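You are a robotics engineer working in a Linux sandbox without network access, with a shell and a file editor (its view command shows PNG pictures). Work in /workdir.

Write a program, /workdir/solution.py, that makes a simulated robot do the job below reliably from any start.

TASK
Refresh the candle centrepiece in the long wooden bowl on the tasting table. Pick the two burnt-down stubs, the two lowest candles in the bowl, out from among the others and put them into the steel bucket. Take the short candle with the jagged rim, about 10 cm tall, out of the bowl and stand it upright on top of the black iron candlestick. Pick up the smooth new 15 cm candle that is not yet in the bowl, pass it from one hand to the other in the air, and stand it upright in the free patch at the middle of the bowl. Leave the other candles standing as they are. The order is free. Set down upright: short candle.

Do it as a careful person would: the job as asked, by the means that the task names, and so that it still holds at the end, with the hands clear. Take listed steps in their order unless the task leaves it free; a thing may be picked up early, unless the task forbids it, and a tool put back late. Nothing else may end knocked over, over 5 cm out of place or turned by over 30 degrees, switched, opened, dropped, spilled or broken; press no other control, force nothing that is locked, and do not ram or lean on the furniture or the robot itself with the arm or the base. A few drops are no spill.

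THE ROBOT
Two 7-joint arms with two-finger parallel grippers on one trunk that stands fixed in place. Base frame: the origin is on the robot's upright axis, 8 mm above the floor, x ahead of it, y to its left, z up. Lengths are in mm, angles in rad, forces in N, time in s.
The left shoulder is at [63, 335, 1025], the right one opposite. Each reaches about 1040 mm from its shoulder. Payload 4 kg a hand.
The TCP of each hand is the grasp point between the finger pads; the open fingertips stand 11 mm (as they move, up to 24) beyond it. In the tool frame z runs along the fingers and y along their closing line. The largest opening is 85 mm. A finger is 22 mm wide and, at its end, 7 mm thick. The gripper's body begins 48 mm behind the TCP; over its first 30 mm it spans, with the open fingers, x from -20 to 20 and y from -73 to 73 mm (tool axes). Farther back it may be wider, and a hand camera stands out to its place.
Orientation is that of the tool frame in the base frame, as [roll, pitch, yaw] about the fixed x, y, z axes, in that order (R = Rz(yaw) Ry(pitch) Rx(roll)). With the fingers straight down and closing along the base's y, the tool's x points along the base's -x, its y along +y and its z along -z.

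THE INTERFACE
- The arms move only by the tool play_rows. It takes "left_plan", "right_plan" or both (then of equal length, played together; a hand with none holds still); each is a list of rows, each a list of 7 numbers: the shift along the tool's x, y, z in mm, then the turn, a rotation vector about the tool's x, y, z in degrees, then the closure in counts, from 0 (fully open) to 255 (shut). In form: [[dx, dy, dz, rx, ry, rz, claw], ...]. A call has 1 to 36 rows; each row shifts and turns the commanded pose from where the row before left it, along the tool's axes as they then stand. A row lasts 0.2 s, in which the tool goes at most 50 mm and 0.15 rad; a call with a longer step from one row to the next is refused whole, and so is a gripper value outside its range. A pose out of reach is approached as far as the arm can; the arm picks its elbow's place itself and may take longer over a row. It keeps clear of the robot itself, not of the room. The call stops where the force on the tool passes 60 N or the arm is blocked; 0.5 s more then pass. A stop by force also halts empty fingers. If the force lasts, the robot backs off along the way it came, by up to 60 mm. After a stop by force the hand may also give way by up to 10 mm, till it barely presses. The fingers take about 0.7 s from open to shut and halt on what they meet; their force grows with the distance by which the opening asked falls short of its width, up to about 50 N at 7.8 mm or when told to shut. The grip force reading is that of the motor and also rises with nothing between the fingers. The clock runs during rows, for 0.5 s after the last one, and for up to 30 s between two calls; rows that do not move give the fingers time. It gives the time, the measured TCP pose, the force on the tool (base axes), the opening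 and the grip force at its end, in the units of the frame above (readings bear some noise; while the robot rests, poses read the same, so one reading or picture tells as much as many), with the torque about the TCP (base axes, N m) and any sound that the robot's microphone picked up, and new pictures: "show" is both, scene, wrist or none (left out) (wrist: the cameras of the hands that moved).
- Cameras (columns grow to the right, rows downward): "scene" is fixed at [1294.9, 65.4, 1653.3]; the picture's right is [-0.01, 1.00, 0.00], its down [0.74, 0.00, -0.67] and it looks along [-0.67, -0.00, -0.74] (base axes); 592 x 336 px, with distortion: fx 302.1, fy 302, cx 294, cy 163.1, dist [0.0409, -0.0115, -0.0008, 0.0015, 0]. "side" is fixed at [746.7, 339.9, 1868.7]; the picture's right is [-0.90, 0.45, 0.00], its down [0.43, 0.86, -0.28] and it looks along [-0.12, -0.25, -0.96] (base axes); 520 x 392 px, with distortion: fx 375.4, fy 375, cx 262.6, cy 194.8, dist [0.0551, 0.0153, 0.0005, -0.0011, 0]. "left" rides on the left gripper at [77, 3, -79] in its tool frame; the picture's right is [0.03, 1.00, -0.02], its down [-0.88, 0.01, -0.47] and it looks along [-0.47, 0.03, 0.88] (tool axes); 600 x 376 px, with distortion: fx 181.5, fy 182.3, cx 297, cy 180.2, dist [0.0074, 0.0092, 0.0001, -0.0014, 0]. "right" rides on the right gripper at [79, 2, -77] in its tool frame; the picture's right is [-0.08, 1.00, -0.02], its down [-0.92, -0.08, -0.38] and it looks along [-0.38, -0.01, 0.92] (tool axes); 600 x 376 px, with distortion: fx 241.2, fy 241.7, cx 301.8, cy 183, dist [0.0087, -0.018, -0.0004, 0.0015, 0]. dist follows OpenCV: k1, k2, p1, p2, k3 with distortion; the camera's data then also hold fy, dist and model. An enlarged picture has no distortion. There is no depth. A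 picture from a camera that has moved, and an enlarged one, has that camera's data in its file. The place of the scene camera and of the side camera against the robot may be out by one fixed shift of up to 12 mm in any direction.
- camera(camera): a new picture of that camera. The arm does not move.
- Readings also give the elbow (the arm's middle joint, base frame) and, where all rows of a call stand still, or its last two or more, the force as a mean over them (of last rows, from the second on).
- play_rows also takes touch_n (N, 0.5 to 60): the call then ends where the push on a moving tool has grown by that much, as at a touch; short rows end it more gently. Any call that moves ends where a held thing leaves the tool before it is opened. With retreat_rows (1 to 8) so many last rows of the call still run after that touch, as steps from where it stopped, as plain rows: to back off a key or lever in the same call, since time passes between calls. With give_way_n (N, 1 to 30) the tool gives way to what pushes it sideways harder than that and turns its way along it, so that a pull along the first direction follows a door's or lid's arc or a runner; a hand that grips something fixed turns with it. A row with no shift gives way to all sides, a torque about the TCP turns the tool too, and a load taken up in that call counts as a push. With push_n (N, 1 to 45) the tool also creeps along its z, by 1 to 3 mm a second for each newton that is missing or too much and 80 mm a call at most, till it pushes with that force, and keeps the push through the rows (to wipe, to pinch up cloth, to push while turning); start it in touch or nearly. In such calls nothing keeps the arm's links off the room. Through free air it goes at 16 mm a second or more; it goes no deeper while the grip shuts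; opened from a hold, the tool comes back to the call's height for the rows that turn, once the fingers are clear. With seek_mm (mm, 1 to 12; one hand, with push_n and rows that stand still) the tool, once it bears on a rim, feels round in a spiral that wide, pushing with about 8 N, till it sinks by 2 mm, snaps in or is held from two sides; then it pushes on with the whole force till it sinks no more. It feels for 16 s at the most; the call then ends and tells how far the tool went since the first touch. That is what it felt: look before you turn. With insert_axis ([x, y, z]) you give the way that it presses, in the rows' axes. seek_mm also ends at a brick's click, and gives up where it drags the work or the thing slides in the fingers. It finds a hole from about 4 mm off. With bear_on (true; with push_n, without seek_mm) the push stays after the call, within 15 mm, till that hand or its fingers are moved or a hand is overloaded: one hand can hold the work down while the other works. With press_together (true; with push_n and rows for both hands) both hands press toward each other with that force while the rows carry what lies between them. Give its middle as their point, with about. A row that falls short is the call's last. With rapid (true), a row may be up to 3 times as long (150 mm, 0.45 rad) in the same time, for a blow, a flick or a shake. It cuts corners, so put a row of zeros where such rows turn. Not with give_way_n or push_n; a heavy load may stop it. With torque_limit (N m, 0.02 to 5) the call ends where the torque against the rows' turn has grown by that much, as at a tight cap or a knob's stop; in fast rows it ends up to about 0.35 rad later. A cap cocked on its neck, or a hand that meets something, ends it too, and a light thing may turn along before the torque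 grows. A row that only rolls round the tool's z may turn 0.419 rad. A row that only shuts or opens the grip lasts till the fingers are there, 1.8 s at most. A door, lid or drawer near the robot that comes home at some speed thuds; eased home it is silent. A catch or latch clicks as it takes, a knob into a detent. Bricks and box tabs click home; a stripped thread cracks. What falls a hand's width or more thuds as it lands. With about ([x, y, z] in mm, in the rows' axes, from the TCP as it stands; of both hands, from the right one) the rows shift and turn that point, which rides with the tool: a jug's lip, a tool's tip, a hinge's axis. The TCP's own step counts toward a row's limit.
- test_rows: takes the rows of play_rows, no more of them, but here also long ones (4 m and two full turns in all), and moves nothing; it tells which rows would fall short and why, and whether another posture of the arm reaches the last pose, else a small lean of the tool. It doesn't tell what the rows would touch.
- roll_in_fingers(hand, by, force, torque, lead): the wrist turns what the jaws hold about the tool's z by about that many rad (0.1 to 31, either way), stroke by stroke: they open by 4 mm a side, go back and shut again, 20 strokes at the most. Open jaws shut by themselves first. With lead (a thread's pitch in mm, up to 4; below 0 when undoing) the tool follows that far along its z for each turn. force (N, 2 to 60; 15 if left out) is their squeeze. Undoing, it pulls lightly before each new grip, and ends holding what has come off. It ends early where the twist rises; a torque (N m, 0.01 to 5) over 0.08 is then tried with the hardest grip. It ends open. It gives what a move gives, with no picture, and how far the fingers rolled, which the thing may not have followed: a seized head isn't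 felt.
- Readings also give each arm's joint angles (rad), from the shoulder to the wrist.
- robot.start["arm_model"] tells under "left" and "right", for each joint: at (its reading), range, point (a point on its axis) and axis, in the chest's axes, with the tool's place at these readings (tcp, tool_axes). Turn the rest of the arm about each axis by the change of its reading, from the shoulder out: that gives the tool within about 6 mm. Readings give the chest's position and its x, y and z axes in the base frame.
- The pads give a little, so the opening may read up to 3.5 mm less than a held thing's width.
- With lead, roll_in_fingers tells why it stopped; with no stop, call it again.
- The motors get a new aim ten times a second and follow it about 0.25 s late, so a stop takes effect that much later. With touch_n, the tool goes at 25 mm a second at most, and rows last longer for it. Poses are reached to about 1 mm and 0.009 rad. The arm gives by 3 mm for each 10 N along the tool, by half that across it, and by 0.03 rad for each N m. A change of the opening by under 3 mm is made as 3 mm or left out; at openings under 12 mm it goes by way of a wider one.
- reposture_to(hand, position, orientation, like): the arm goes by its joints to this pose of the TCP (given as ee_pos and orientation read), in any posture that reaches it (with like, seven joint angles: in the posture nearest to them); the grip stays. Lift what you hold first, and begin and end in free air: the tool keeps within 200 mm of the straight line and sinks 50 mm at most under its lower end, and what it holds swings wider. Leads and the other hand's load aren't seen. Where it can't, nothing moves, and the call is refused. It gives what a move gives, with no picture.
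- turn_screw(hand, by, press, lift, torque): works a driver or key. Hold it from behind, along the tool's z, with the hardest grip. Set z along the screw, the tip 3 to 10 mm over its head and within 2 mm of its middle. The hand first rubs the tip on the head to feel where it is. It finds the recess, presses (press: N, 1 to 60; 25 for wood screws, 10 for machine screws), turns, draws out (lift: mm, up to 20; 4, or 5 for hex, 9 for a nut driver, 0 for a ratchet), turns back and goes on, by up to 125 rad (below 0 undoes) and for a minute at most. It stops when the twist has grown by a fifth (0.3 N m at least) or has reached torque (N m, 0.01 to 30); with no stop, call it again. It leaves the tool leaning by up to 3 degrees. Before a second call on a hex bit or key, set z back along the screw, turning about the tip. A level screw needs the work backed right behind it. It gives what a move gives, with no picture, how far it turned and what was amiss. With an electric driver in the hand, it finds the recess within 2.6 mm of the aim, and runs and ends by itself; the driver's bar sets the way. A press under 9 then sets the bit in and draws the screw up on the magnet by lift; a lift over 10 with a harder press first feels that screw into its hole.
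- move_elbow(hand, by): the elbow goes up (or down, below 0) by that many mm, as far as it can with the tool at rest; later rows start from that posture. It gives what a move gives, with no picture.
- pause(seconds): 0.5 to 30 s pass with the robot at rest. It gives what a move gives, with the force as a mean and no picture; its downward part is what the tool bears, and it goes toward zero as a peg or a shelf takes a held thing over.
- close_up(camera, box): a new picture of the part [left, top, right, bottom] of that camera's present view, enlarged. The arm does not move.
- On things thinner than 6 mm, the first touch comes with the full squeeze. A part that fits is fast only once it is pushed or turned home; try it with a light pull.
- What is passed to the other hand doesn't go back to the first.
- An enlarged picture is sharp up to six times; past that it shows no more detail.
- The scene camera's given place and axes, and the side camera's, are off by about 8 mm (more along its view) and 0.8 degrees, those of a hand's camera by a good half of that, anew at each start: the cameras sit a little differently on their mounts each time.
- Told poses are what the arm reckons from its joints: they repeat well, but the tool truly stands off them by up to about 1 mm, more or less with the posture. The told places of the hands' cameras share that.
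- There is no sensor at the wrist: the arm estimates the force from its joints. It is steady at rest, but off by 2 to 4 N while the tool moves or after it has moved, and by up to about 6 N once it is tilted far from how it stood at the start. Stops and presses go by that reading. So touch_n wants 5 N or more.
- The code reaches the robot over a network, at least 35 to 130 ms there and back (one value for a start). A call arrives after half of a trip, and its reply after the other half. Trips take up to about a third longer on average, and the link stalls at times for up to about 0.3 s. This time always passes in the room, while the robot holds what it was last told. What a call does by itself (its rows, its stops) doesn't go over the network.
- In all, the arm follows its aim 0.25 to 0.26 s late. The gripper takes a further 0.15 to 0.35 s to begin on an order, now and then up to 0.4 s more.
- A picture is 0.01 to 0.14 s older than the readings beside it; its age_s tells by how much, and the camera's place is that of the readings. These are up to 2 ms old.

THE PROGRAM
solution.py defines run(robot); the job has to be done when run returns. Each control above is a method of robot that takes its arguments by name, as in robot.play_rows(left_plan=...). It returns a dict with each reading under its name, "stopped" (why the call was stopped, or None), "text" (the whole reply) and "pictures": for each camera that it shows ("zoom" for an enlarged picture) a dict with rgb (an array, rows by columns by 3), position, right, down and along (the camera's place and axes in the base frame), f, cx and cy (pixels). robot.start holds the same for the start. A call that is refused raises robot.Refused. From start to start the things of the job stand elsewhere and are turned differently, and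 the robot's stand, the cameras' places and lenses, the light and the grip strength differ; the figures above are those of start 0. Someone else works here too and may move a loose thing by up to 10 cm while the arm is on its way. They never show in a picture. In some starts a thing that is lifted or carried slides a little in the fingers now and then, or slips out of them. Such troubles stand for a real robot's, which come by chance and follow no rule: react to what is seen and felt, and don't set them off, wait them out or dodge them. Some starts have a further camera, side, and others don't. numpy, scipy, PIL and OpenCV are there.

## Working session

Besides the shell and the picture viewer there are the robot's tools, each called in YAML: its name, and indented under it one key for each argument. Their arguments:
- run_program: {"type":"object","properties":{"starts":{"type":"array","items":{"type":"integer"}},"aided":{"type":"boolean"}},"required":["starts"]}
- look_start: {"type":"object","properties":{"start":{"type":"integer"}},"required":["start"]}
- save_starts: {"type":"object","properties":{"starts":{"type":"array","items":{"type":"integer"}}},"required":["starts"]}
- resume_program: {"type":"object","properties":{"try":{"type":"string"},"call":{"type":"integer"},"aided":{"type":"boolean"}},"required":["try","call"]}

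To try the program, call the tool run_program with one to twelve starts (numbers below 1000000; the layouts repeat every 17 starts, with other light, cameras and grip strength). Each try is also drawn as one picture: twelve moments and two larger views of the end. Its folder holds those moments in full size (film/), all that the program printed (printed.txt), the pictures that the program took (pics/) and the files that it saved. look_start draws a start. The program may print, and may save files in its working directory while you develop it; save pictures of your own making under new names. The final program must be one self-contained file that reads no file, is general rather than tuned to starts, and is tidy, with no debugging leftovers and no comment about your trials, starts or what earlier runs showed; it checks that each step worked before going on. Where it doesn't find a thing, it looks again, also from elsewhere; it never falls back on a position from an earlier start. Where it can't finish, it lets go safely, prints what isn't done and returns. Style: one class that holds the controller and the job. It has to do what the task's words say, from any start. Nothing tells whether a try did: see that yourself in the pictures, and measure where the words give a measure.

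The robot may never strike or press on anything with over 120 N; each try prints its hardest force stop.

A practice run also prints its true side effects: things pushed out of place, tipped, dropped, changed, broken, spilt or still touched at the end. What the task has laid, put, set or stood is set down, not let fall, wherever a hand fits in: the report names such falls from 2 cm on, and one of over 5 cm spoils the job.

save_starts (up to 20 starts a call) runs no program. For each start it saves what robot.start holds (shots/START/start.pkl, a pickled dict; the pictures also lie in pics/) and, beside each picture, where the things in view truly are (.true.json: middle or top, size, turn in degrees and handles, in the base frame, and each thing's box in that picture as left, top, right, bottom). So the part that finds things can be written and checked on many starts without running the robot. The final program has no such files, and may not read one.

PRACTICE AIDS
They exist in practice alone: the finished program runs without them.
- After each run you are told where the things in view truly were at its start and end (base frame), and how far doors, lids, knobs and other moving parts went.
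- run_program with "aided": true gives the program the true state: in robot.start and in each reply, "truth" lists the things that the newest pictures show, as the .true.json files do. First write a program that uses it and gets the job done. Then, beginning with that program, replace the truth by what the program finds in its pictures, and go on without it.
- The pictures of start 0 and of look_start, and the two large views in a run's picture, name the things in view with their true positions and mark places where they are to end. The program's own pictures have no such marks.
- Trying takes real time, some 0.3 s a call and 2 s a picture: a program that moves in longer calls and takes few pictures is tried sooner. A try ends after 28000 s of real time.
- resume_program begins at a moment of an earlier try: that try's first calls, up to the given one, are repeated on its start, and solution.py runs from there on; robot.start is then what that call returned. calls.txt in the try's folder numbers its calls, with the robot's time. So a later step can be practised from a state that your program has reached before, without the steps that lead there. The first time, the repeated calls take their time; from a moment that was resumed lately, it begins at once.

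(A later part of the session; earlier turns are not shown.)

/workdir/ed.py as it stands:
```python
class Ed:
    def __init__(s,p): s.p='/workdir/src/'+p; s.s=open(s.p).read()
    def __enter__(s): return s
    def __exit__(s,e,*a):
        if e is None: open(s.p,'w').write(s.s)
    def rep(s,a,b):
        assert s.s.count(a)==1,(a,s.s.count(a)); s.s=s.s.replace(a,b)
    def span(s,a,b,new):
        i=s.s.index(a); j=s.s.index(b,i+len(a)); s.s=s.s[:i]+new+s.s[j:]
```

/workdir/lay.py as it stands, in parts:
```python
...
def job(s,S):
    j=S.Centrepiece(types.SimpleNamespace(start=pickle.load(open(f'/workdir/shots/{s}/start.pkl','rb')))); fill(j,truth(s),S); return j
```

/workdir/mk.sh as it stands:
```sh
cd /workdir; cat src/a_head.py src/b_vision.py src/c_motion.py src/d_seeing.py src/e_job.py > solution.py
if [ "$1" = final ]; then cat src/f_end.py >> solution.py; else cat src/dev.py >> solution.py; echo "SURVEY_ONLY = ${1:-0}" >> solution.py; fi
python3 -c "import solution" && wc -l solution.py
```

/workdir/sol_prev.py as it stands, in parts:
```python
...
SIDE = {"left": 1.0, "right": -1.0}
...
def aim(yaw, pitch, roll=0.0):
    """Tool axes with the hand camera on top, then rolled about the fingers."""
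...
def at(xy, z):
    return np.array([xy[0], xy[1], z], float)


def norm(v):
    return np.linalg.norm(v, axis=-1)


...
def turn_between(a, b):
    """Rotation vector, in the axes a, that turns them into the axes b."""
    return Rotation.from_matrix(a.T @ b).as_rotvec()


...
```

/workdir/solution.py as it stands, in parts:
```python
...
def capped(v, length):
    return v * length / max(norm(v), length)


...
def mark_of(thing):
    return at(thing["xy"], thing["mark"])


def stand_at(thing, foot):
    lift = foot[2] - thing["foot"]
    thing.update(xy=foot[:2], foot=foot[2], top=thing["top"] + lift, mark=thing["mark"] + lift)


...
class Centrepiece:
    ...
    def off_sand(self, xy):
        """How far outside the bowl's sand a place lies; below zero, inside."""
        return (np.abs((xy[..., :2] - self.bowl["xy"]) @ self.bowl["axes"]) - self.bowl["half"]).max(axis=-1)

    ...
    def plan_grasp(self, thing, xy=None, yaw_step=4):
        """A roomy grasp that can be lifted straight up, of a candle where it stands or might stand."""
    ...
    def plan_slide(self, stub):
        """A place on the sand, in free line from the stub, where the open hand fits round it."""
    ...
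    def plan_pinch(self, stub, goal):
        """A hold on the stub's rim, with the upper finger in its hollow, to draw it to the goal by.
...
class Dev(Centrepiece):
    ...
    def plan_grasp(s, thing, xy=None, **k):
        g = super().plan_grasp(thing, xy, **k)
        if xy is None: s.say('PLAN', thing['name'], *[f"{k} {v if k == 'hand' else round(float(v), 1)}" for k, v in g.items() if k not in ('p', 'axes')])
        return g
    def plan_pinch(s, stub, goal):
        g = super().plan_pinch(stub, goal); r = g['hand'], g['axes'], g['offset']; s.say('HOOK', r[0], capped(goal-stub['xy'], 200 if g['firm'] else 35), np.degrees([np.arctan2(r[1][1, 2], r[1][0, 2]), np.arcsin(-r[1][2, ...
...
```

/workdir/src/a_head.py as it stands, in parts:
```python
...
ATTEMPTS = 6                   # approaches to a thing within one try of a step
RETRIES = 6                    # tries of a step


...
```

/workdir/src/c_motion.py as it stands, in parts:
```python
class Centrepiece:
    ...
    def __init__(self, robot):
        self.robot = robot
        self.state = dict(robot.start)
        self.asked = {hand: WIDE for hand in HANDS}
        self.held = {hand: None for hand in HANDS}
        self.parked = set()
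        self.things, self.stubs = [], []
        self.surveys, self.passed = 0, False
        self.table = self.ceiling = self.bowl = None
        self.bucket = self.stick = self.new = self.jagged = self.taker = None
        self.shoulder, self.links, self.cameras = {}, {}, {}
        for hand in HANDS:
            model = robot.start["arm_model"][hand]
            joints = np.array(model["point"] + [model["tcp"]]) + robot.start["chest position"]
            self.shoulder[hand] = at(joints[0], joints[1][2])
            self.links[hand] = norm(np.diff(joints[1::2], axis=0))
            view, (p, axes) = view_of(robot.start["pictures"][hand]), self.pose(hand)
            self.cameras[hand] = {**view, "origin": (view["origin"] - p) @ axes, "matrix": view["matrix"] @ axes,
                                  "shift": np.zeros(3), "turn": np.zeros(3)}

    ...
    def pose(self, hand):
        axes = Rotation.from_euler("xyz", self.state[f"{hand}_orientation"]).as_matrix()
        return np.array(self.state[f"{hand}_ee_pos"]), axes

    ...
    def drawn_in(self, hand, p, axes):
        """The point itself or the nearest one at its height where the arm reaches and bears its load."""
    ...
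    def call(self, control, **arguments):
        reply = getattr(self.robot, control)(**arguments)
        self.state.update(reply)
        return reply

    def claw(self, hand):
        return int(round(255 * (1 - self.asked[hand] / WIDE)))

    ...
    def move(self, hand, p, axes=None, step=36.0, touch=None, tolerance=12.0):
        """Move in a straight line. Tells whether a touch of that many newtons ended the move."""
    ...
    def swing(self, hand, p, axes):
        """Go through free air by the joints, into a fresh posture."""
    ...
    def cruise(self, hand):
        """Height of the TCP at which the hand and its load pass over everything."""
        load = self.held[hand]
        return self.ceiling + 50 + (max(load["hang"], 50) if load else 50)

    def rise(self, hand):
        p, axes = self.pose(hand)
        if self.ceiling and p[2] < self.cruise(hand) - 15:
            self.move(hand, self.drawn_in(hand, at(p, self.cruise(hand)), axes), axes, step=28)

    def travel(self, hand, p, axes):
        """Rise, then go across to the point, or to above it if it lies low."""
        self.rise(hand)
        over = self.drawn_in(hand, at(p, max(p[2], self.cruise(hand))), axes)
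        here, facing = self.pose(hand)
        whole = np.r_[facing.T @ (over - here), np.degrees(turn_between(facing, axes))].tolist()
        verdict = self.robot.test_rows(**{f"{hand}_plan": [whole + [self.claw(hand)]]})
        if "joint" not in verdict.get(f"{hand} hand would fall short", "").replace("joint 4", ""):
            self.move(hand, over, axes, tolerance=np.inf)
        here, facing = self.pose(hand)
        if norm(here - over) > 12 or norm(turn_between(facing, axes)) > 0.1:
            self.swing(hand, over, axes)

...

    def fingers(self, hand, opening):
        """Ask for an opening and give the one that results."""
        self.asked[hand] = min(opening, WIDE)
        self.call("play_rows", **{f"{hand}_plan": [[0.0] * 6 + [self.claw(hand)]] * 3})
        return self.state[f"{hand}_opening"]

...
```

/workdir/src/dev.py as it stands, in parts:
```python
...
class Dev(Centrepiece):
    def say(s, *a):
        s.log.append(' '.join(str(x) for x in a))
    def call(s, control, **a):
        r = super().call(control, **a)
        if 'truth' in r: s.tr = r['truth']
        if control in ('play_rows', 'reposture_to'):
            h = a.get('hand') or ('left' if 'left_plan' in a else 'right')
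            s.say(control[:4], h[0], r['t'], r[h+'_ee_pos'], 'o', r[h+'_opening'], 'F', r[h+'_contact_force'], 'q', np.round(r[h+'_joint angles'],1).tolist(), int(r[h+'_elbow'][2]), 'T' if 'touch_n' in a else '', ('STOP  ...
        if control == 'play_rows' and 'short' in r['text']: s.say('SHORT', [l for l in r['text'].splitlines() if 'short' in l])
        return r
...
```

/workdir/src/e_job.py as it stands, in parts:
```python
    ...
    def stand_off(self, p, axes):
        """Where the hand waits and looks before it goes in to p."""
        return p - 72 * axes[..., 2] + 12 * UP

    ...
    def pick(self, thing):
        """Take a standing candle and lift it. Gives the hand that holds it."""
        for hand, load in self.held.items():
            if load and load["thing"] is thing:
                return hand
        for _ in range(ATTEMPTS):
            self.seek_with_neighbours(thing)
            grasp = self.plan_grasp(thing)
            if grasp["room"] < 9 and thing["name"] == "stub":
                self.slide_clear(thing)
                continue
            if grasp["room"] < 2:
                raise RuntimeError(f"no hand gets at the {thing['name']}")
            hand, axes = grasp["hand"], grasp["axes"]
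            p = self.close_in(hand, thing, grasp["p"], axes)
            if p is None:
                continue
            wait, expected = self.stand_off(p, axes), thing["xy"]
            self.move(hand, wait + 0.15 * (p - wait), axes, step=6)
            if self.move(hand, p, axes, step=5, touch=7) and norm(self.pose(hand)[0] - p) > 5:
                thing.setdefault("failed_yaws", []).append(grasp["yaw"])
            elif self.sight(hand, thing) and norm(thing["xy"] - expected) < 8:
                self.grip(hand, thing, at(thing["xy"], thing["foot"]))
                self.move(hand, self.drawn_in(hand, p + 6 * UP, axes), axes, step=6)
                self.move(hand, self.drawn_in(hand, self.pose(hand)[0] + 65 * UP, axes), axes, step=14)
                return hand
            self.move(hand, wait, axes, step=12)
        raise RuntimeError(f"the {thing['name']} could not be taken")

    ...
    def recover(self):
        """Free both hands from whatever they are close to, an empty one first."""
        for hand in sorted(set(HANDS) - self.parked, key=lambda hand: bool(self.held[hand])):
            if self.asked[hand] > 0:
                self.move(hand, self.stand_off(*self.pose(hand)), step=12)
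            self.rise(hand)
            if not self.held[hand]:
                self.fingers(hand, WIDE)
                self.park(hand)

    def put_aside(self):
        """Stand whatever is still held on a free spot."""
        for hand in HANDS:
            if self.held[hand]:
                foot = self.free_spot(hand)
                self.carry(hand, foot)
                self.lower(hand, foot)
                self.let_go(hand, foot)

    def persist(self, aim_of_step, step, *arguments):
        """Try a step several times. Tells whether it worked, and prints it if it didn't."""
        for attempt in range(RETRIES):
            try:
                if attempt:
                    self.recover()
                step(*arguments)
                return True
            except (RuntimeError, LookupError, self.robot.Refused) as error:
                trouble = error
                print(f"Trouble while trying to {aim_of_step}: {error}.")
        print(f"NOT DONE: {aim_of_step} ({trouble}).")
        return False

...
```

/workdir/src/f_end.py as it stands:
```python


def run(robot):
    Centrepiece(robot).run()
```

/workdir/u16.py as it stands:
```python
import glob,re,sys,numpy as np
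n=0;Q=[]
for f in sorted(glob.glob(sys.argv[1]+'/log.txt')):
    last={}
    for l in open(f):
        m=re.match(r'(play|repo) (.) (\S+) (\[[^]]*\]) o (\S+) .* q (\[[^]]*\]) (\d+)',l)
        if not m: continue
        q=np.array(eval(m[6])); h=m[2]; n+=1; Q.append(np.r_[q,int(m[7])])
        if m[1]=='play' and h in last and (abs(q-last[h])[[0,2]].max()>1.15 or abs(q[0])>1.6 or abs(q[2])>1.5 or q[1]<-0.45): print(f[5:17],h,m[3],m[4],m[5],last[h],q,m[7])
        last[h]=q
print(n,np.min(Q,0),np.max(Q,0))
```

```bash
cd /workdir && cp -r src src_old3 && cat > /tmp/e.py <<'EOF'
from ed import Ed
with Ed('c_motion.py') as e:
    e.span('    def travel(self, hand, p, axes):','    def fingers(','''    def meets_joint_end(self, hand, p, axes):
        """Whether a joint would reach its end on the straight way to the pose. A straight elbow doesn't count."""
        here, facing = self.pose(hand)
        whole = np.r_[facing.T @ (p - here), np.degrees(turn_between(facing, axes))].tolist()
        verdict = self.robot.test_rows(**{f"{hand}_plan": [whole + [self.claw(hand)]]})
        return "joint" in verdict.get(f"{hand} hand would fall short", "").replace("joint 4", "")

    def travel(self, hand, p, axes):
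        """Rise, then go across to the point, or to above it if it lies low. An empty hand swings,
        so that the arm doesn't wind up; one with a candle goes straight where it can."""
        self.rise(hand)
        over = self.drawn_in(hand, at(p, max(p[2], self.cruise(hand))), axes)
        if not self.held[hand] or self.meets_joint_end(hand, over, axes):
            with contextlib.suppress(self.robot.Refused):
                self.swing(hand, over, axes)
                return
        self.move(hand, over, axes, tolerance=np.inf)
        here, facing = self.pose(hand)
        if norm(here - over) > 12 or norm(turn_between(facing, axes)) > 0.1:
            self.swing(hand, over, axes)

    def park(self, hand):
        """Take the arm out to its own side, high over the table."""
        if hand not in self.parked:
            self.travel(hand, at([500, 640 * SIDE[hand]], self.shoulder[hand][2] + 275), aim(35 * SIDE[hand], 50))
            self.parked.add(hand)

''')
    e.rep('if self.ceiling and p[2] < self.cruise(hand) - 15:','if p[2] < self.cruise(hand) - 15:')
    e.rep('''        self.table = self.ceiling = self.bowl = None
''','''        self.table, self.bowl, self.ceiling = None, None, 0.0
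''')
with Ed('e_job.py') as e:
    e.rep('''            if self.asked[hand] > 0:
                self.move(hand, self.stand_off(*self.pose(hand)), step=12)
''','''            if self.asked[hand] > 0:
                with contextlib.suppress(RuntimeError):
                    self.move(hand, self.stand_off(*self.pose(hand)), step=12)
''')
with Ed('dev.py') as e:
    e.rep('''        r = super().call(control, **a)
''','''        try: r = super().call(control, **a)
        except s.robot.Refused as x: s.say('PRINT REFUSED', control, a.get('hand'), np.array(a.get('position', [])), str(x)[:200]); raise
''')
EOF
PYTHONPATH=. python3 /tmp/e.py && sh mk.sh 0
```

```text
1168 solution.py
```

run_program:
  starts: [137,141,142,143,144,145,147,149,150,151,152,163]
  aided: true

```text
start 137: the program ran to its end; ended at 503 s after 266 calls; force stops 0; side effects: none; picture: runs/021_start137/film.png
truly, at the start (base frame, mm): candle stub middle [907.0, -14.0, 844.0], turned 178.0 degrees; steel spittoon middle [623.0, 274.0, 845.0], turned -165.0 degrees; candle stub middle [1007.0, -63.0, 840.0], turned -141.0 degrees; short ragged candle middle [946.0, 79.0, 866.0], turned 71.0 degrees; iron candlestick middle [614.0, -16.0, 870.0], turned 179.0 degrees; new pillar candle middle [628.0, -276.0, 843.0], turned -179.0 degrees; dough bowl's middle top [971.0, -308.0, 813.0], turned -179.0 degrees
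truly, at the end (base frame, mm): candle stub middle [605.0, 278.0, 802.0], turned 166.0 degrees; steel spittoon middle [619.0, 275.0, 845.0], turned -165.0 degrees; candle stub middle [598.0, 281.0, 858.0], turned -145.0 degrees; short ragged candle middle [616.0, -16.0, 1024.0], turned 54.0 degrees; iron candlestick middle [614.0, -16.0, 870.0], turned 179.0 degrees; new pillar candle middle [964.0, -298.0, 889.0], turned 109.0 degrees; dough bowl's middle top [971.0, -308.0, 813.0], turned -179.0 degrees
Done: put the first stub into the bucket.
Done: put the second stub into the bucket.
Done: stand the new candle in the bowl's middle.
Done: stand the jagged candle on the candlestick.

start 141: the program ran to its end; ended at 882 s after 429 calls; force stops 0; side effects: none; picture: runs/021_start141/film.png
truly, at the start (base frame, mm): candle stub middle [909.0, 120.0, 834.0], turned 164.0 degrees; steel spittoon middle [615.0, 384.0, 835.0], turned 171.0 degrees; candle stub middle [1007.0, 55.0, 830.0], turned 175.0 degrees; short ragged candle middle [973.0, 191.0, 856.0], turned 144.0 degrees; iron candlestick middle [617.0, 113.0, 860.0], turned 180.0 degrees; new pillar candle middle [614.0, -140.0, 833.0], turned 174.0 degrees; dough bowl's middle top [950.0, -190.0, 803.0], turned 179.0 degrees
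truly, at the end (base frame, mm): candle stub middle [598.0, 391.0, 792.0], turned 144.0 degrees; steel spittoon middle [613.0, 384.0, 835.0], turned 171.0 degrees; candle stub middle [929.0, 67.0, 830.0], turned 159.0 degrees; short ragged candle middle [611.0, 117.0, 1014.0], turned 164.0 degrees; iron candlestick middle [617.0, 113.0, 860.0], turned 180.0 degrees; new pillar candle middle [939.0, -180.0, 879.0], turned 96.0 degrees; dough bowl's middle top [950.0, -190.0, 803.0], turned 179.0 degrees
Done: put the first stub into the bucket.
Trouble while trying to put the second stub into the bucket: there is no free place to slide the stub to.
Trouble while trying to put the second stub into the bucket: there is no free place to slide the stub to.
Trouble while trying to put the second stub into the bucket: there is no free place to slide the stub to.
Trouble while trying to put the second stub into the bucket: there is no free place to slide the stub to.
Trouble while trying to put the second stub into the bucket: there is no free place to slide the stub to.
Trouble while trying to put the second stub into the bucket: there is no free place to slide the stub to.
NOT DONE: put the second stub into the bucket (there is no free place to slide the stub to).
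Trouble while trying to stand the new candle in the bowl's middle: the new candle slipped out of the left hand.
Trouble while trying to stand the new candle in the bowl's middle: the new candle slipped out of the left hand.
Trouble while trying to stand the new candle in the bowl's middle: the new candle slipped out of the left hand.
Trouble while trying to stand the new candle in the bowl's middle: the new candle slipped out of the left hand.
Done: stand the new candle in the bowl's middle.
Done: stand the jagged candle on the candlestick.

start 142: the program ran to its end; ended at 486 s after 247 calls; force stops 0; side effects: none; picture: runs/021_start142/film.png
truly, at the start (base frame, mm): candle stub middle [874.0, -74.0, 838.0], turned 97.0 degrees; steel spittoon middle [596.0, 210.0, 839.0], turned 175.0 degrees; candle stub middle [976.0, -134.0, 834.0], turned -169.0 degrees; short ragged candle middle [936.0, 13.0, 861.0], turned 175.0 degrees; iron candlestick middle [578.0, -43.0, 864.0], turned -174.0 degrees; new pillar candle middle [558.0, -297.0, 838.0], turned 161.0 degrees; dough bowl's middle top [898.0, -374.0, 808.0], turned 175.0 degrees
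truly, at the end (base frame, mm): candle stub middle [583.0, 215.0, 797.0], turned 105.0 degrees; steel spittoon middle [594.0, 210.0, 839.0], turned 175.0 degrees; candle stub middle [572.0, 224.0, 849.0], turned -145.0 degrees; short ragged candle middle [575.0, -44.0, 1018.0], turned 175.0 degrees; iron candlestick middle [578.0, -43.0, 864.0], turned -174.0 degrees; new pillar candle middle [890.0, -364.0, 883.0], turned 90.0 degrees; dough bowl's middle top [898.0, -374.0, 808.0], turned 175.0 degrees
Done: put the first stub into the bucket.
Done: put the second stub into the bucket.
Done: stand the new candle in the bowl's middle.
Done: stand the jagged candle on the candlestick.

start 143: the program ran to its end; ended at 531 s after 267 calls; force stops 0; side effects: none; picture: runs/021_start143/film.png
truly, at the start (base frame, mm): candle stub middle [884.0, 51.0, 845.0], turned -163.0 degrees; steel spittoon middle [602.0, 316.0, 846.0], turned 163.0 degrees; candle stub middle [990.0, 17.0, 841.0], turned 132.0 degrees; short ragged candle middle [928.0, 144.0, 867.0], turned 152.0 degrees; iron candlestick middle [587.0, 76.0, 871.0], turned -161.0 degrees; new pillar candle middle [599.0, -192.0, 844.0], turned 166.0 degrees; dough bowl's middle top [930.0, -236.0, 814.0], turned 180.0 degrees
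truly, at the end (base frame, mm): candle stub middle [589.0, 318.0, 803.0], turned -160.0 degrees; steel spittoon middle [601.0, 316.0, 846.0], turned 163.0 degrees; candle stub middle [578.0, 315.0, 856.0], turned 165.0 degrees; short ragged candle middle [586.0, 78.0, 1025.0], turned 133.0 degrees; iron candlestick middle [587.0, 76.0, 871.0], turned -161.0 degrees; new pillar candle middle [920.0, -226.0, 890.0], turned 97.0 degrees; dough bowl's middle top [930.0, -236.0, 814.0], turned 180.0 degrees
Done: put the first stub into the bucket.
Done: put the second stub into the bucket.
Done: stand the new candle in the bowl's middle.
Done: stand the jagged candle on the candlestick.

start 144: the program ran to its end; ended at 500 s after 253 calls; force stops 0; side effects: none; picture: runs/021_start144/film.png
truly, at the start (base frame, mm): candle stub middle [893.0, 334.0, 833.0], turned -159.0 degrees; steel spittoon middle [588.0, 568.0, 834.0], turned 176.0 degrees; candle stub middle [1004.0, 282.0, 829.0], turned -124.0 degrees; short ragged candle middle [937.0, 427.0, 855.0], turned 138.0 degrees; iron candlestick middle [604.0, 326.0, 860.0], turned -172.0 degrees; new pillar candle middle [617.0, 67.0, 833.0], turned 164.0 degrees; dough bowl's middle top [966.0, 46.0, 803.0], turned -176.0 degrees
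truly, at the end (base frame, mm): candle stub middle [574.0, 568.0, 792.0], turned -134.0 degrees; steel spittoon middle [588.0, 568.0, 834.0], turned 176.0 degrees; candle stub middle [563.0, 557.0, 845.0], turned -91.0 degrees; short ragged candle middle [602.0, 328.0, 1013.0], turned 140.0 degrees; iron candlestick middle [604.0, 326.0, 860.0], turned -172.0 degrees; new pillar candle middle [926.0, 63.0, 878.0], turned -129.0 degrees; dough bowl's middle top [966.0, 46.0, 803.0], turned -176.0 degrees
Done: put the first stub into the bucket.
Done: put the second stub into the bucket.
Done: stand the new candle in the bowl's middle.
Done: stand the jagged candle on the candlestick.

start 145: the program ran to its end; ended at 475 s after 234 calls; force stops 0; side effects: none; picture: runs/021_start145/film.png
truly, at the start (base frame, mm): candle stub middle [912.0, -302.0, 836.0], turned 108.0 degrees; steel spittoon middle [650.0, 11.0, 837.0], turned -169.0 degrees; candle stub middle [1002.0, -351.0, 832.0], turned -140.0 degrees; short ragged candle middle [965.0, -219.0, 858.0], turned 144.0 degrees; iron candlestick middle [631.0, -268.0, 862.0], turned -179.0 degrees; new pillar candle middle [589.0, -525.0, 836.0], turned 172.0 degrees; dough bowl's middle top [926.0, -596.0, 806.0], turned 175.0 degrees
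truly, at the end (base frame, mm): candle stub middle [646.0, 7.0, 795.0], turned 131.0 degrees; steel spittoon middle [650.0, 11.0, 837.0], turned -169.0 degrees; candle stub middle [627.0, 1.0, 849.0], turned -86.0 degrees; short ragged candle middle [629.0, -267.0, 1016.0], turned 164.0 degrees; iron candlestick middle [631.0, -268.0, 862.0], turned -179.0 degrees; new pillar candle middle [918.0, -584.0, 881.0], turned 94.0 degrees; dough bowl's middle top [926.0, -596.0, 806.0], turned 175.0 degrees
Done: put the first stub into the bucket.
Done: put the second stub into the bucket.
Done: stand the new candle in the bowl's middle.
Done: stand the jagged candle on the candlestick.

start 147: the program ran to its end; ended at 467 s after 240 calls; force stops 0; side effects: none; picture: runs/021_start147/film.png
truly, at the start (base frame, mm): candle stub middle [880.0, 168.0, 830.0], turned -162.0 degrees; steel spittoon middle [595.0, 413.0, 831.0], turned -170.0 degrees; candle stub middle [976.0, 122.0, 826.0], turned -168.0 degrees; short ragged candle middle [926.0, 249.0, 852.0], turned 80.0 degrees; iron candlestick middle [591.0, 167.0, 857.0], turned -165.0 degrees; new pillar candle middle [590.0, -88.0, 830.0], turned -169.0 degrees; dough bowl's middle top [938.0, -133.0, 800.0], turned -178.0 degrees
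truly, at the end (base frame, mm): candle stub middle [579.0, 420.0, 789.0], turned 156.0 degrees; steel spittoon middle [594.0, 412.0, 831.0], turned -171.0 degrees; candle stub middle [587.0, 418.0, 841.0], turned -166.0 degrees; short ragged candle middle [592.0, 169.0, 1010.0], turned 68.0 degrees; iron candlestick middle [591.0, 167.0, 857.0], turned -165.0 degrees; new pillar candle middle [928.0, -125.0, 875.0], turned 122.0 degrees; dough bowl's middle top [938.0, -133.0, 800.0], turned -178.0 degrees
Done: put the first stub into the bucket.
Done: put the second stub into the bucket.
Done: stand the new candle in the bowl's middle.
Done: stand the jagged candle on the candlestick.

start 149: the program ran to its end; ended at 553 s after 277 calls; force stops 0; side effects: none; picture: runs/021_start149/film.png
truly, at the start (base frame, mm): candle stub middle [881.0, 119.0, 833.0], turned 95.0 degrees; steel spittoon middle [603.0, 395.0, 834.0], turned 162.0 degrees; candle stub middle [976.0, 59.0, 829.0], turned 137.0 degrees; short ragged candle middle [925.0, 207.0, 855.0], turned -163.0 degrees; iron candlestick middle [596.0, 134.0, 859.0], turned -167.0 degrees; new pillar candle middle [585.0, -130.0, 833.0], turned -176.0 degrees; dough bowl's middle top [929.0, -171.0, 803.0], turned -179.0 degrees
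truly, at the end (base frame, mm): candle stub middle [588.0, 393.0, 792.0], turned 86.0 degrees; steel spittoon middle [602.0, 395.0, 834.0], turned 162.0 degrees; candle stub middle [586.0, 396.0, 845.0], turned 156.0 degrees; short ragged candle middle [594.0, 137.0, 1013.0], turned -174.0 degrees; iron candlestick middle [596.0, 134.0, 859.0], turned -167.0 degrees; new pillar candle middle [920.0, -160.0, 878.0], turned 118.0 degrees; dough bowl's middle top [929.0, -171.0, 803.0], turned -179.0 degrees
Done: put the first stub into the bucket.
Done: put the second stub into the bucket.
Trouble while trying to stand the new candle in the bowl's middle: the new candle slipped out of the left hand.
Done: stand the new candle in the bowl's middle.
Done: stand the jagged candle on the candlestick.

start 150: the program ran to its end; ended at 466 s after 259 calls; force stops 0; side effects: none; picture: runs/021_start150/film.png
truly, at the start (base frame, mm): candle stub middle [858.0, 170.0, 830.0], turned -130.0 degrees; steel spittoon middle [546.0, 450.0, 831.0], turned -163.0 degrees; candle stub middle [953.0, 130.0, 826.0], turned -171.0 degrees; short ragged candle middle [936.0, 272.0, 853.0], turned 3.0 degrees; iron candlestick middle [574.0, 172.0, 856.0], turned 176.0 degrees; new pillar candle middle [606.0, -89.0, 829.0], turned -169.0 degrees; dough bowl's middle top [932.0, -115.0, 799.0], turned -176.0 degrees
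truly, at the end (base frame, mm): candle stub middle [530.0, 443.0, 788.0], turned -86.0 degrees; steel spittoon middle [546.0, 450.0, 831.0], turned -163.0 degrees; candle stub middle [525.0, 453.0, 841.0], turned -151.0 degrees; short ragged candle middle [579.0, 169.0, 1010.0], turned -11.0 degrees; iron candlestick middle [574.0, 172.0, 856.0], turned 176.0 degrees; new pillar candle middle [919.0, -107.0, 875.0], turned 122.0 degrees; dough bowl's middle top [932.0, -115.0, 800.0], turned -176.0 degrees
Done: put the first stub into the bucket.
Done: put the second stub into the bucket.
Done: stand the new candle in the bowl's middle.
Done: stand the jagged candle on the candlestick.

start 151: the program ran to its end; ended at 483 s after 268 calls; force stops 0; side effects: none; picture: runs/021_start151/film.png
truly, at the start (base frame, mm): candle stub middle [891.0, -76.0, 841.0], turned 142.0 degrees; steel spittoon middle [589.0, 231.0, 842.0], turned -179.0 degrees; candle stub middle [978.0, -121.0, 837.0], turned -100.0 degrees; short ragged candle middle [948.0, 16.0, 863.0], turned -172.0 degrees; iron candlestick middle [592.0, -34.0, 867.0], turned 172.0 degrees; new pillar candle middle [567.0, -297.0, 841.0], turned -169.0 degrees; dough bowl's middle top [910.0, -362.0, 811.0], turned 176.0 degrees
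truly, at the end (base frame, mm): candle stub middle [573.0, 237.0, 800.0], turned 157.0 degrees; steel spittoon middle [587.0, 232.0, 842.0], turned -179.0 degrees; candle stub middle [566.0, 238.0, 855.0], turned -86.0 degrees; short ragged candle middle [592.0, -33.0, 1021.0], turned -173.0 degrees; iron candlestick middle [592.0, -34.0, 867.0], turned 172.0 degrees; new pillar candle middle [905.0, -352.0, 886.0], turned 120.0 degrees; dough bowl's middle top [910.0, -362.0, 811.0], turned 176.0 degrees
Done: put the first stub into the bucket.
Done: put the second stub into the bucket.
Done: stand the new candle in the bowl's middle.
Done: stand the jagged candle on the candlestick.

start 152: the program ran to its end; ended at 456 s after 243 calls; force stops 0; side effects: none; picture: runs/021_start152/film.png
truly, at the start (base frame, mm): candle stub middle [924.0, -175.0, 837.0], turned -162.0 degrees; steel spittoon middle [659.0, 112.0, 838.0], turned -179.0 degrees; candle stub middle [1003.0, -228.0, 833.0], turned -111.0 degrees; short ragged candle middle [982.0, -88.0, 859.0], turned 123.0 degrees; iron candlestick middle [614.0, -150.0, 863.0], turned -178.0 degrees; new pillar candle middle [604.0, -409.0, 837.0], turned -177.0 degrees; dough bowl's middle top [944.0, -473.0, 807.0], turned 177.0 degrees
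truly, at the end (base frame, mm): candle stub middle [657.0, 110.0, 796.0], turned -123.0 degrees; steel spittoon middle [658.0, 112.0, 838.0], turned -179.0 degrees; candle stub middle [637.0, 103.0, 848.0], turned -77.0 degrees; short ragged candle middle [613.0, -145.0, 1017.0], turned 125.0 degrees; iron candlestick middle [614.0, -150.0, 863.0], turned -178.0 degrees; new pillar candle middle [938.0, -461.0, 882.0], turned 104.0 degrees; dough bowl's middle top [944.0, -473.0, 807.0], turned 177.0 degrees
Done: put the first stub into the bucket.
Done: put the second stub into the bucket.
Done: stand the new candle in the bowl's middle.
Done: stand the jagged candle on the candlestick.

start 163: the program ran to its end; ended at 508 s after 280 calls; force stops 0; side effects: none; picture: runs/021_start163/film.png
truly, at the start (base frame, mm): candle stub middle [888.0, -111.0, 835.0], turned -156.0 degrees; steel spittoon middle [627.0, 206.0, 836.0], turned -178.0 degrees; candle stub middle [978.0, -183.0, 831.0], turned 69.0 degrees; short ragged candle middle [957.0, -34.0, 857.0], turned 146.0 degrees; iron candlestick middle [591.0, -83.0, 861.0], turned -173.0 degrees; new pillar candle middle [574.0, -331.0, 835.0], turned 169.0 degrees; dough bowl's middle top [914.0, -414.0, 805.0], turned 175.0 degrees
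truly, at the end (base frame, mm): candle stub middle [616.0, 210.0, 794.0], turned -161.0 degrees; steel spittoon middle [625.0, 206.0, 836.0], turned -178.0 degrees; candle stub middle [604.0, 218.0, 846.0], turned 80.0 degrees; short ragged candle middle [591.0, -85.0, 1015.0], turned 144.0 degrees; iron candlestick middle [591.0, -83.0, 861.0], turned -173.0 degrees; new pillar candle middle [906.0, -402.0, 880.0], turned 97.0 degrees; dough bowl's middle top [914.0, -414.0, 805.0], turned 175.0 degrees
Done: put the first stub into the bucket.
Done: put the second stub into the bucket.
Done: stand the new candle in the bowl's middle.
Done: stand the jagged candle on the candlestick.
```

```bash
cd /workdir && python3 u16.py 'runs/021_*' | tail -6 | cut -c1-170; grep -h REFUSED runs/021_*/log.txt | cut -c1-200 | head -5; grep -E "^(PLAN|HOOK|SEEK)|NOT SEEN" runs/021_start141/log.txt | sed -e 's/, /,/g;s/  */ /g' | cut -c1-110 | sed -n 6,22p; grep -h -B6 "PRINT.*slipped" runs/021_start14[19]/log.txt | grep -E "^play" | sed -e 's/ q \[[^]]*\] [0-9]* / /;s/, /,/g;s/  */ /g' | cut -c1-90; grep "PLAN new" runs/021_start141/log.txt
```

```text
021_start151 r 457.2 [522.9, -72.6, 1169.7] 84.7 [-0.5  0.3 -1.2  2.3 -0.5 -0.6  0.6] [-1.5  0.1 -2.   2.1 -0.7 -0.1  0.7] 1443
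021_start163 r 461.6 [587.5, -83.0, 1105.2] 77.5 [ 0.4  1.   0.3  0.7 -1.   0.5  0.8] [-0.5  0.3 -1.1  2.1 -0.7 -0.5  0.9] 1423
021_start163 r 480.7 [522.6, -116.5, 1161.9] 85.2 [-0.6  0.3 -1.3  2.4 -0.6 -0.7  0.7] [-1.6  0.2 -2.1  2.2 -0.9 -0.2  1. ] 1441
1806 [-2.400e+00 -4.000e-01 -2.500e+00  3.000e-01 -3.000e+00 -8.000e-01
 -2.600e+00  1.095e+03] [2.700e+00 1.400e+00 2.500e+00 2.500e+00 2.700e+00 1.900e+00 2.600e+00
 1.446e+03]
SEEK 41 3 stub [909.6 119.7 848.3] err [ 0.6 -0.3 -0.7] tilt 0
PLAN stub score 19.3 room 28.7 hand left yaw 10.1 pitch 42.0 lead 7.0
SEEK 53 2 bucket [614.6 384.8 905.6] err [ 1.6 0.8 -5.4] tilt 0
SEEK 55 2 stub [1008.9 52.8 836.2] err [ 1.9 -2.2 -4.8] tilt 0
PLAN stub score -9.8 room -3.2 hand left yaw -24.3 pitch 26.0 lead 7.0
HOOK left [-33.6 9.6] [-4.3 36. 16.1] [-15.6 35.3 -0.7] 11
SEEK 63 5 stub [965.4 65.9 836.2] err [ 1.4 -2.1 -4.8] tilt 0
SIGHT 70 tall candle 12 NOT SEEN
SEEK 71 2 tall candle [1047. -53. 974.8]
PLAN stub score -0.3 room 2.6 hand left yaw -24.3 pitch 34.0 lead 7.0
HOOK left [-66.2 35.2] [-10.3 48. 13.2] [-8.9 35.8 1.3] 13
SEEK 77 3 stub [967.6 61.1 835.4] err [ 1.6 -1.9 -5.6] tilt 0
SIGHT 80 jagged candle 12 NOT SEEN
SEEK 81 3 jagged candle [897.2 160.3 872.1] err [ 1.2 -0.7 -1.9] tilt 0
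PLAN stub score -29.1 room -19.8 hand left yaw -4.5 pitch 30.0 lead 7.0
HOOK right [-34.9 2.4] [17.3 36. 27.6] [-33.6 26.2 -1.8] 5
SEEK 88 2 stub [930.2 64.5 836.5] err [ 1.2 -2.5 -4.5] tilt 0
play l 523.9 [612.2,-139.2,887.8] o 74.1 F [-0.5,1.2,2.3] 
play l 524.9 [610.8,-139.7,890.9] o 74.1 F [-1.1,1.5,-3.8] 
play l 527.5 [611.3,-139.6,958.3] o 74.1 F [-0.7,1.6,-5.3] 
play l 529.7 [610.3,-139.5,1105.3] o 45.3 F [-1.4,2.6,1.1] STOP stopped in row 8 (left han
play l 530.9 [610.6,-139.7,1104.8] o 0.0 F [-1.4,2.4,0.3] 
play l 569.0 [609.4,-140.3,887.4] o 84.9 F [-1.6,1.8,1.4] T 
play l 570.8 [609.7,-140.7,888.4] o 73.5 F [-2.5,2.3,2.6] 
play l 571.9 [609.9,-141.1,888.9] o 73.5 F [-2.4,2.2,-4.3] 
play l 573.7 [609.5,-141.4,948.8] o 32.4 F [-1.8,2.2,-1.1] STOP stopped in row 7 (left han
play l 575.0 [609.8,-141.2,948.9] o 0.0 F [-0.8,2.5,0.3] 
play l 616.2 [611.5,-144.9,887.6] o 85.2 F [-1.5,1.7,1.1] T 
play l 618.5 [612.5,-144.2,888.1] o 73.5 F [0.8,2.0,0.4] 
play l 619.5 [612.2,-144.9,890.8] o 73.5 F [-1.8,1.7,-4.7] 
play l 621.4 [611.9,-145.2,956.2] o 63.3 F [-0.8,1.5,-0.2] STOP stopped in row 8 (left han
play l 622.6 [612.1,-145.5,955.9] o 0.0 F [-1.5,1.1,0.4] 
play l 663.7 [613.6,-144.5,887.8] o 84.9 F [-1.6,1.7,0.6] T 
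play l 666.0 [613.9,-144.8,887.9] o 73.5 F [1.2,2.5,1.7] 
play l 667.2 [613.0,-143.6,892.2] o 73.5 F [-1.6,0.3,-5.5] 
play l 669.2 [613.0,-144.4,957.9] o 63.3 F [-1.5,1.5,-0.6] STOP stopped in row 8 (left han
play l 670.4 [613.0,-144.4,958.0] o 0.0 F [-2.4,2.1,0.7] 
play l 350.3 [584.0,-129.4,887.6] o 85.3 F [2.0,0.3,-2.3] T 
play l 352.1 [584.2,-128.9,888.0] o 73.2 F [3.1,2.3,-2.1] 
play l 353.1 [582.2,-128.9,891.6] o 73.2 F [1.5,-0.7,-7.2] 
play l 355.5 [582.9,-129.2,959.3] o 47.6 F [2.1,-0.1,-1.1] STOP stopped in row 10 (left ha
play l 356.6 [583.3,-129.4,959.3] o 0.0 F [1.2,1.5,-2.5] 
PLAN new candle score 26.0 room 97.1 hand left yaw -40.4 pitch 46.0 lead 4.0
PLAN new candle score 26.0 room 99.3 hand left yaw -40.6 pitch 46.0 lead 4.0
PLAN new candle score 26.0 room 101.5 hand left yaw -40.7 pitch 46.0 lead 4.0
PLAN new candle score 26.0 room 101.4 hand left yaw -40.6 pitch 46.0 lead 4.0
PLAN new candle score 26.0 room 96.2 hand left yaw -40.2 pitch 46.0 lead 4.0
```

```bash
cd /workdir && nproc && cat > mc.py <<'EOF'
import os; os.environ['OMP_NUM_THREADS']=os.environ['OPENBLAS_NUM_THREADS']='1'
from lay import *
import solution as S, sys, time, collections
from multiprocessing import Pool
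def setup(seed):
    rng=np.random.default_rng(seed); s=seed%17; j=job(s,S); A,B=j.stubs
    k=(seed//17)%3; t=[A,B,j.jagged][k]
    for _ in range(999):
        a=rng.uniform(0,6.28); xy=t['xy']+rng.uniform(25,100)*np.array([np.cos(a),np.sin(a)])
        if j.off_sand(xy)<-t['radius']+2 and min(S.norm(xy-o['xy'])-o['radius']-t['radius'] for o in j.things if o is not t)>4: break
    d=xy-t['xy']; t['xy']=xy
    return j,f"{seed} L{s} {'ABJ'[k]}{d.round().astype(int)}"
def stub(j,t,out):
    for k in range(10):
        g=j.plan_grasp(t)
        if g['room']>=9: j.things=[o for o in j.things if o is not t]; out.append(f'{k}x'); return True
        try: goal=j.plan_slide(t); p=j.plan_pinch(t,goal)
        except RuntimeError as e: out.append(f"{k}x!{str(e)[:7]}({g['room']:.0f})"); return False
        t['xy']=t['xy']+S.capped(goal-t['xy'],200 if p['firm'] else 35)
    out.append('LOOP'); return False
def jag(j,t,out):
    g=j.plan_grasp(t); out.append(f"J{g['room']:.0f}")
    if g['room']<2: return False
    S.stand_at(t,S.mark_of(j.stick)); j.ceiling=t['top']; return True
def one(seed):
    j,tag=setup(seed); out=[tag]
    st=sorted(j.stubs,key=lambda t:-j.plan_grasp(t)['score']); todo=[(stub,st[0]),(stub,st[1]),(jag,j.jagged)]
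    for n in range(3):
        todo=[(f,t) for f,t in todo if not f(j,t,out)]; out.append('|')
        if not todo: return n,out
    return 9,out
if __name__=='__main__':
    R=Pool(os.cpu_count()).map(one,range(int(sys.argv[1]),int(sys.argv[2])),1)
    print(collections.Counter(n for n,_ in R))
    for n,o in R:
        if n: print(n,*o[:9])
EOF
time python3 mc.py 0 204
```

```text
2
Counter({0: 192, 1: 11, 9: 1})
1 42 L8 J[ 49 -60] 0x 0x!there i(-26) J20 | 1x |
1 45 L11 J[-83  -5] 0x!no hand(2) 1x J21 | 0x |
1 49 L15 J[-15 -22] 0x!there i(7) 0x!no hand(-20) J4 | 0x 1x |
9 94 L9 J[-86   1] 1x!there i(3) 0x!no hand(-6) J21 | 0x 0x!no hand(-28) | 0x!no hand(-28)
1 110 L8 A[ 6 91] 0x 0x!no hand(-26) J34 | 0x |
1 112 L10 A[33 79] 0x 0x!no hand(-19) J34 | 0x |
1 116 L14 A[43 80] 0x 0x!no hand(-24) J34 | 0x |
1 143 L7 J[-74  -3] 0x!there i(4) 0x!no hand(-18) J22 | 0x 0x |
1 151 L15 J[-52   3] 0x!there i(5) 0x!no hand(-20) J20 | 0x 1x |
1 188 L1 J[ 37 -61] 0x 0x!there i(-28) J24 | 1x |
1 197 L10 J[ 21 -65] 0x 0x!there i(-24) J12 | 2x |
1 202 L15 J[-51  -8] 0x!there i(-4) 0x!no hand(-20) J21 | 0x 1x |
real	1m0.186s
user	1m57.949s
sys	0m0.852s
```

```bash
cd /workdir && cat > /tmp/e.py <<'EOF'
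from ed import Ed
with Ed('e_job.py') as e:
    i=e.s.index('    def persist(')
    e.s=e.s[:i]+'''    def persist(self, purpose, step, *arguments):
        """Try a step several times. Tells whether it worked."""
        for attempt in range(RETRIES):
            try:
                if attempt:
                    self.recover()
                step(*arguments)
                return True
            except (RuntimeError, LookupError, self.robot.Refused) as error:
                print(f"Trouble while trying to {purpose}: {error}.")
        return False

    def work(self):
        """Go through the steps. One that fails comes up again after the others, which may have
        cleared its way. Gives those that remain undone."""
        stubs = sorted(self.stubs, key=lambda stub: -self.plan_grasp(stub)["score"])
        steps = {"put the first stub into the bucket": (self.discard, stubs[0]),
                 "put the second stub into the bucket": (self.discard, stubs[1]),
                 "stand the new candle in the bowl's middle": (self.renew,),
                 "stand the jagged candle on the candlestick": (self.mount_jagged,)}
        for room in STUB_ROOM:
            self.stub_room = room
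            for purpose, step in list(steps.items()):
                if self.persist(purpose, *step):
                    print(f"Done: {purpose}.")
                    del steps[purpose]
                elif not self.persist("free the hands", self.put_aside):
                    return list(steps)
        return list(steps)

    def run(self):
        found = self.persist("find the candles, the bucket and the candlestick", self.survey)
        undone = self.work() if found else ["the whole job"]
        if not self.persist("take the hands clear", self.recover):
            undone.append("take the hands clear")
        for purpose in undone:
            print(f"NOT DONE: {purpose}.")
'''
    e.rep('if grasp["room"] < 9 and thing["name"] == "stub":','if thing["name"] == "stub" and grasp["room"] < self.stub_room:')
    e.rep('''        """Stand whatever is still held on a free spot."""
''','''        """Stand whatever is still held on a free spot."""
        self.recover()
''')
with Ed('a_head.py') as e:
    e.rep('RETRIES = 6                    # tries of a step\n','RETRIES = 4                    # tries of a step within one round\nSTUB_ROOM = (9, 6, 3)          # for each round, the room for the hand below which a stub is first slid clear\n')
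with Ed('c_motion.py') as e:
    e.rep('self.surveys, self.passed = 0, False','self.surveys, self.passed, self.stub_room = 0, False, STUB_ROOM[0]')
EOF
PYTHONPATH=. python3 /tmp/e.py && sh mk.sh 0; cat src/fast.py src/stress.py
```

```text
1178 solution.py

import sys; sys.path.insert(0, '/workdir')
TALL=[(59,-396,122),(-11,-184,128),(-40,-328,143),(-34,150,165),(93,140,186),(52,-119,188)]
Slow = Dev
class Dev(Slow):
    def survey(j):
        T=j.tr; g=lambda n:[t for t in T if n in t['name']]
        m=g('middle')[0]; a=np.radians(m['yaw']-180); R=np.array([[np.cos(a),-np.sin(a)],[np.sin(a),np.cos(a)]]); sand=m['top'][2]
        j.table=sand-45; j.bowl={'xy':np.array(m['top'][:2])-40*R[:,1],'axes':R,'half':np.array([125.,465]),'sand':sand}
        mk=lambda n,t:make_thing(n,at(t['centre'],t['foot_top_z'][1]-SIZES[n][2]),t['foot_top_z'][0])
        j.stubs=[mk('stub',t) for t in sorted(g('stub'),key=lambda t:t['size'][2])]
        j.jagged,j.new,j.bucket,j.stick=(mk(n,g(k)[0]) for n,k in (('jagged candle','ragged'),('new candle','new'),('bucket','spittoon'),('candlestick','iron')))
        j.things=j.stubs+[j.jagged]+[make_thing('tall candle',at(m['top'][:2]+R@[x,y],sand+h-10),sand) for x,y,h in TALL]+[j.bucket,j.stick,j.new]
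        j.ceiling=max(t['top'] for t in j.things); j.taker=j.nearer_hand(j.free_patch())
        j.rng=np.random.default_rng(int(j.robot.start['pictures']['left']['rgb'].sum()))
        for h in HANDS: j.park(h)
    def fix(s, th):
        c = [t for t in s.tr if t['name'] == NAMES.get(th['name']) and 'centre' in t]
        t = min(c, key=lambda t: norm(np.array(t['centre'][:2])-th['xy']), default=None)
        if t is None or norm(t['centre'][:2]-th['xy'])>150 or t['tilt']>10: return False
        e=s.rng.normal(0,1.6,3); th.update(xy=t['centre'][:2]+e[:2], top=t['foot_top_z'][1]+e[2], mark=t['foot_top_z'][1]+e[2]-SIZES[th['name']][2]); return True
    def sight(s, hand, thing, reach=25):
        if reach>50: return True
        s.look(hand, mark_of(thing), 60); return s.fix(thing)
    def seek(s, thing, hand=None, **k):
        hand=hand or s.nearer_hand(thing['xy']); s.park(OTHER[hand]); s.gaze(hand, mark_of(thing), VIEWPOINTS[0]); s.look(hand)
        ok=s.fix(thing); s.say('SEEK', len(s.pics)-1, 1, thing['name'], s.err(thing))
        if not ok: raise ValueError('lost')
    def fingers(s, hand, opening):
        if opening==NARROW and s.asked[hand]==PINCH: p,R=s.pose(hand); s.look(hand,p+20*R[:,2],60); s.say('DRAGGED',len(s.pics)-1,[(t['tilt'],t['yaw'],'az',round((np.degrees(np.arctan2(*(p+R@[-11,0,22]-t['centre'])[1::-1]))-t['yaw'])%360),'z',round((p+R@[-11,0,22])[2]-t['centre'][2]-22)) for t in s.tr if 'stub' in t['name'] and t['centre'][0]>750])
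        return super().fingers(hand, opening)
    def renew(s): raise KeyboardInterrupt

Fast = Dev
class Dev(Fast):
    def plan_slide(s, stub): return stub['xy']+s.way
    def plan_pinch(s, stub, goal):
        R=aim(*s.ang); o=np.sign(s.ang[2])*R[:,1]*[1,1,0]; o=31*o/norm(o)-22*UP-R@[-11,0,22]
        s.say('HOOK','right',goal-stub['xy'],np.array(s.ang,float),o); return 'right',R,o
    def hold_of(s,t):
        r=super().hold_of(t); return (*r[:4],{'right':0}) if getattr(s,'way',None) is not None else r
    def run(s):
        s.survey(); A,B=s.stubs; s.discard(B); s.seek(A)
        s.way=np.array([-95.,35]); s.ang=(2,45,-20); s.slide_clear(A)
        far=s.free_patch()+[50,-15,0]; low=s.rng.random()<0.5
        for k in range(15):
            h=s.pick(A); yaw=[t for t in s.tr if 'stub' in t['name'] and t['centre'][0]>750][0]['yaw']
            s.ang=(s.bearing(h,far)+s.rng.uniform(-8,8),s.rng.choice([27,33,39,45]),s.rng.choice([-20,-35]))
            az=(s.ang[0]+105-yaw)%360; d=np.clip((az-s.rng.uniform(235,300)+180)%360-180,-40,40) if low else -24
            a=np.radians(s.ang[0]+s.rng.uniform(145,175)); s.way=90*np.array([np.cos(a),np.sin(a)])
            R=s.pose(h)[1]; R=Rotation.from_rotvec(np.radians(d)*UP).as_matrix()@R; p=far-s.carried(h,R); p=s.drawn_in(h,p,R)
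            s.travel(h,p,R); s.move(h,s.drawn_in(h,p+20*UP,R),R,step=20); s.move(h,p,R,step=4,touch=7); s.let_go(h,p+s.carried(h,R))
            s.seek(A); s.slide_clear(A)
        s.seek(A)
```

```bash
cd /workdir && cat > src/inject.py <<'EOF'

Plain = Dev
class Dev(Plain):
    def work(s):
        s.mode = int(round(s.stick['xy'][1])) > 0
        s.n = {}
        print('MODE', 'reverse order' if s.mode else 'injected faults')
        if s.mode:
            s.persist('jagged first', s.mount_jagged); s.persist('new second', s.renew)
        return super().work()
    def fail(s, key):
        s.n[key] = s.n.get(key, 0) + 1
        if not s.mode and s.n[key] <= 4: raise RuntimeError('injected ' + key)
    def enter_bucket(s, hand): s.fail('bucket'); super().enter_bucket(hand)
    def seat_jagged(s, hand): s.fail('seat'); super().seat_jagged(hand)
    def carry(s, hand, foot):
        if s.held[hand]['thing'] is s.new: s.fail('new')
        super().carry(hand, foot)
EOF
sh mk.sh 0; cat src/inject.py >> solution.py
```

```text
1178 solution.py
```

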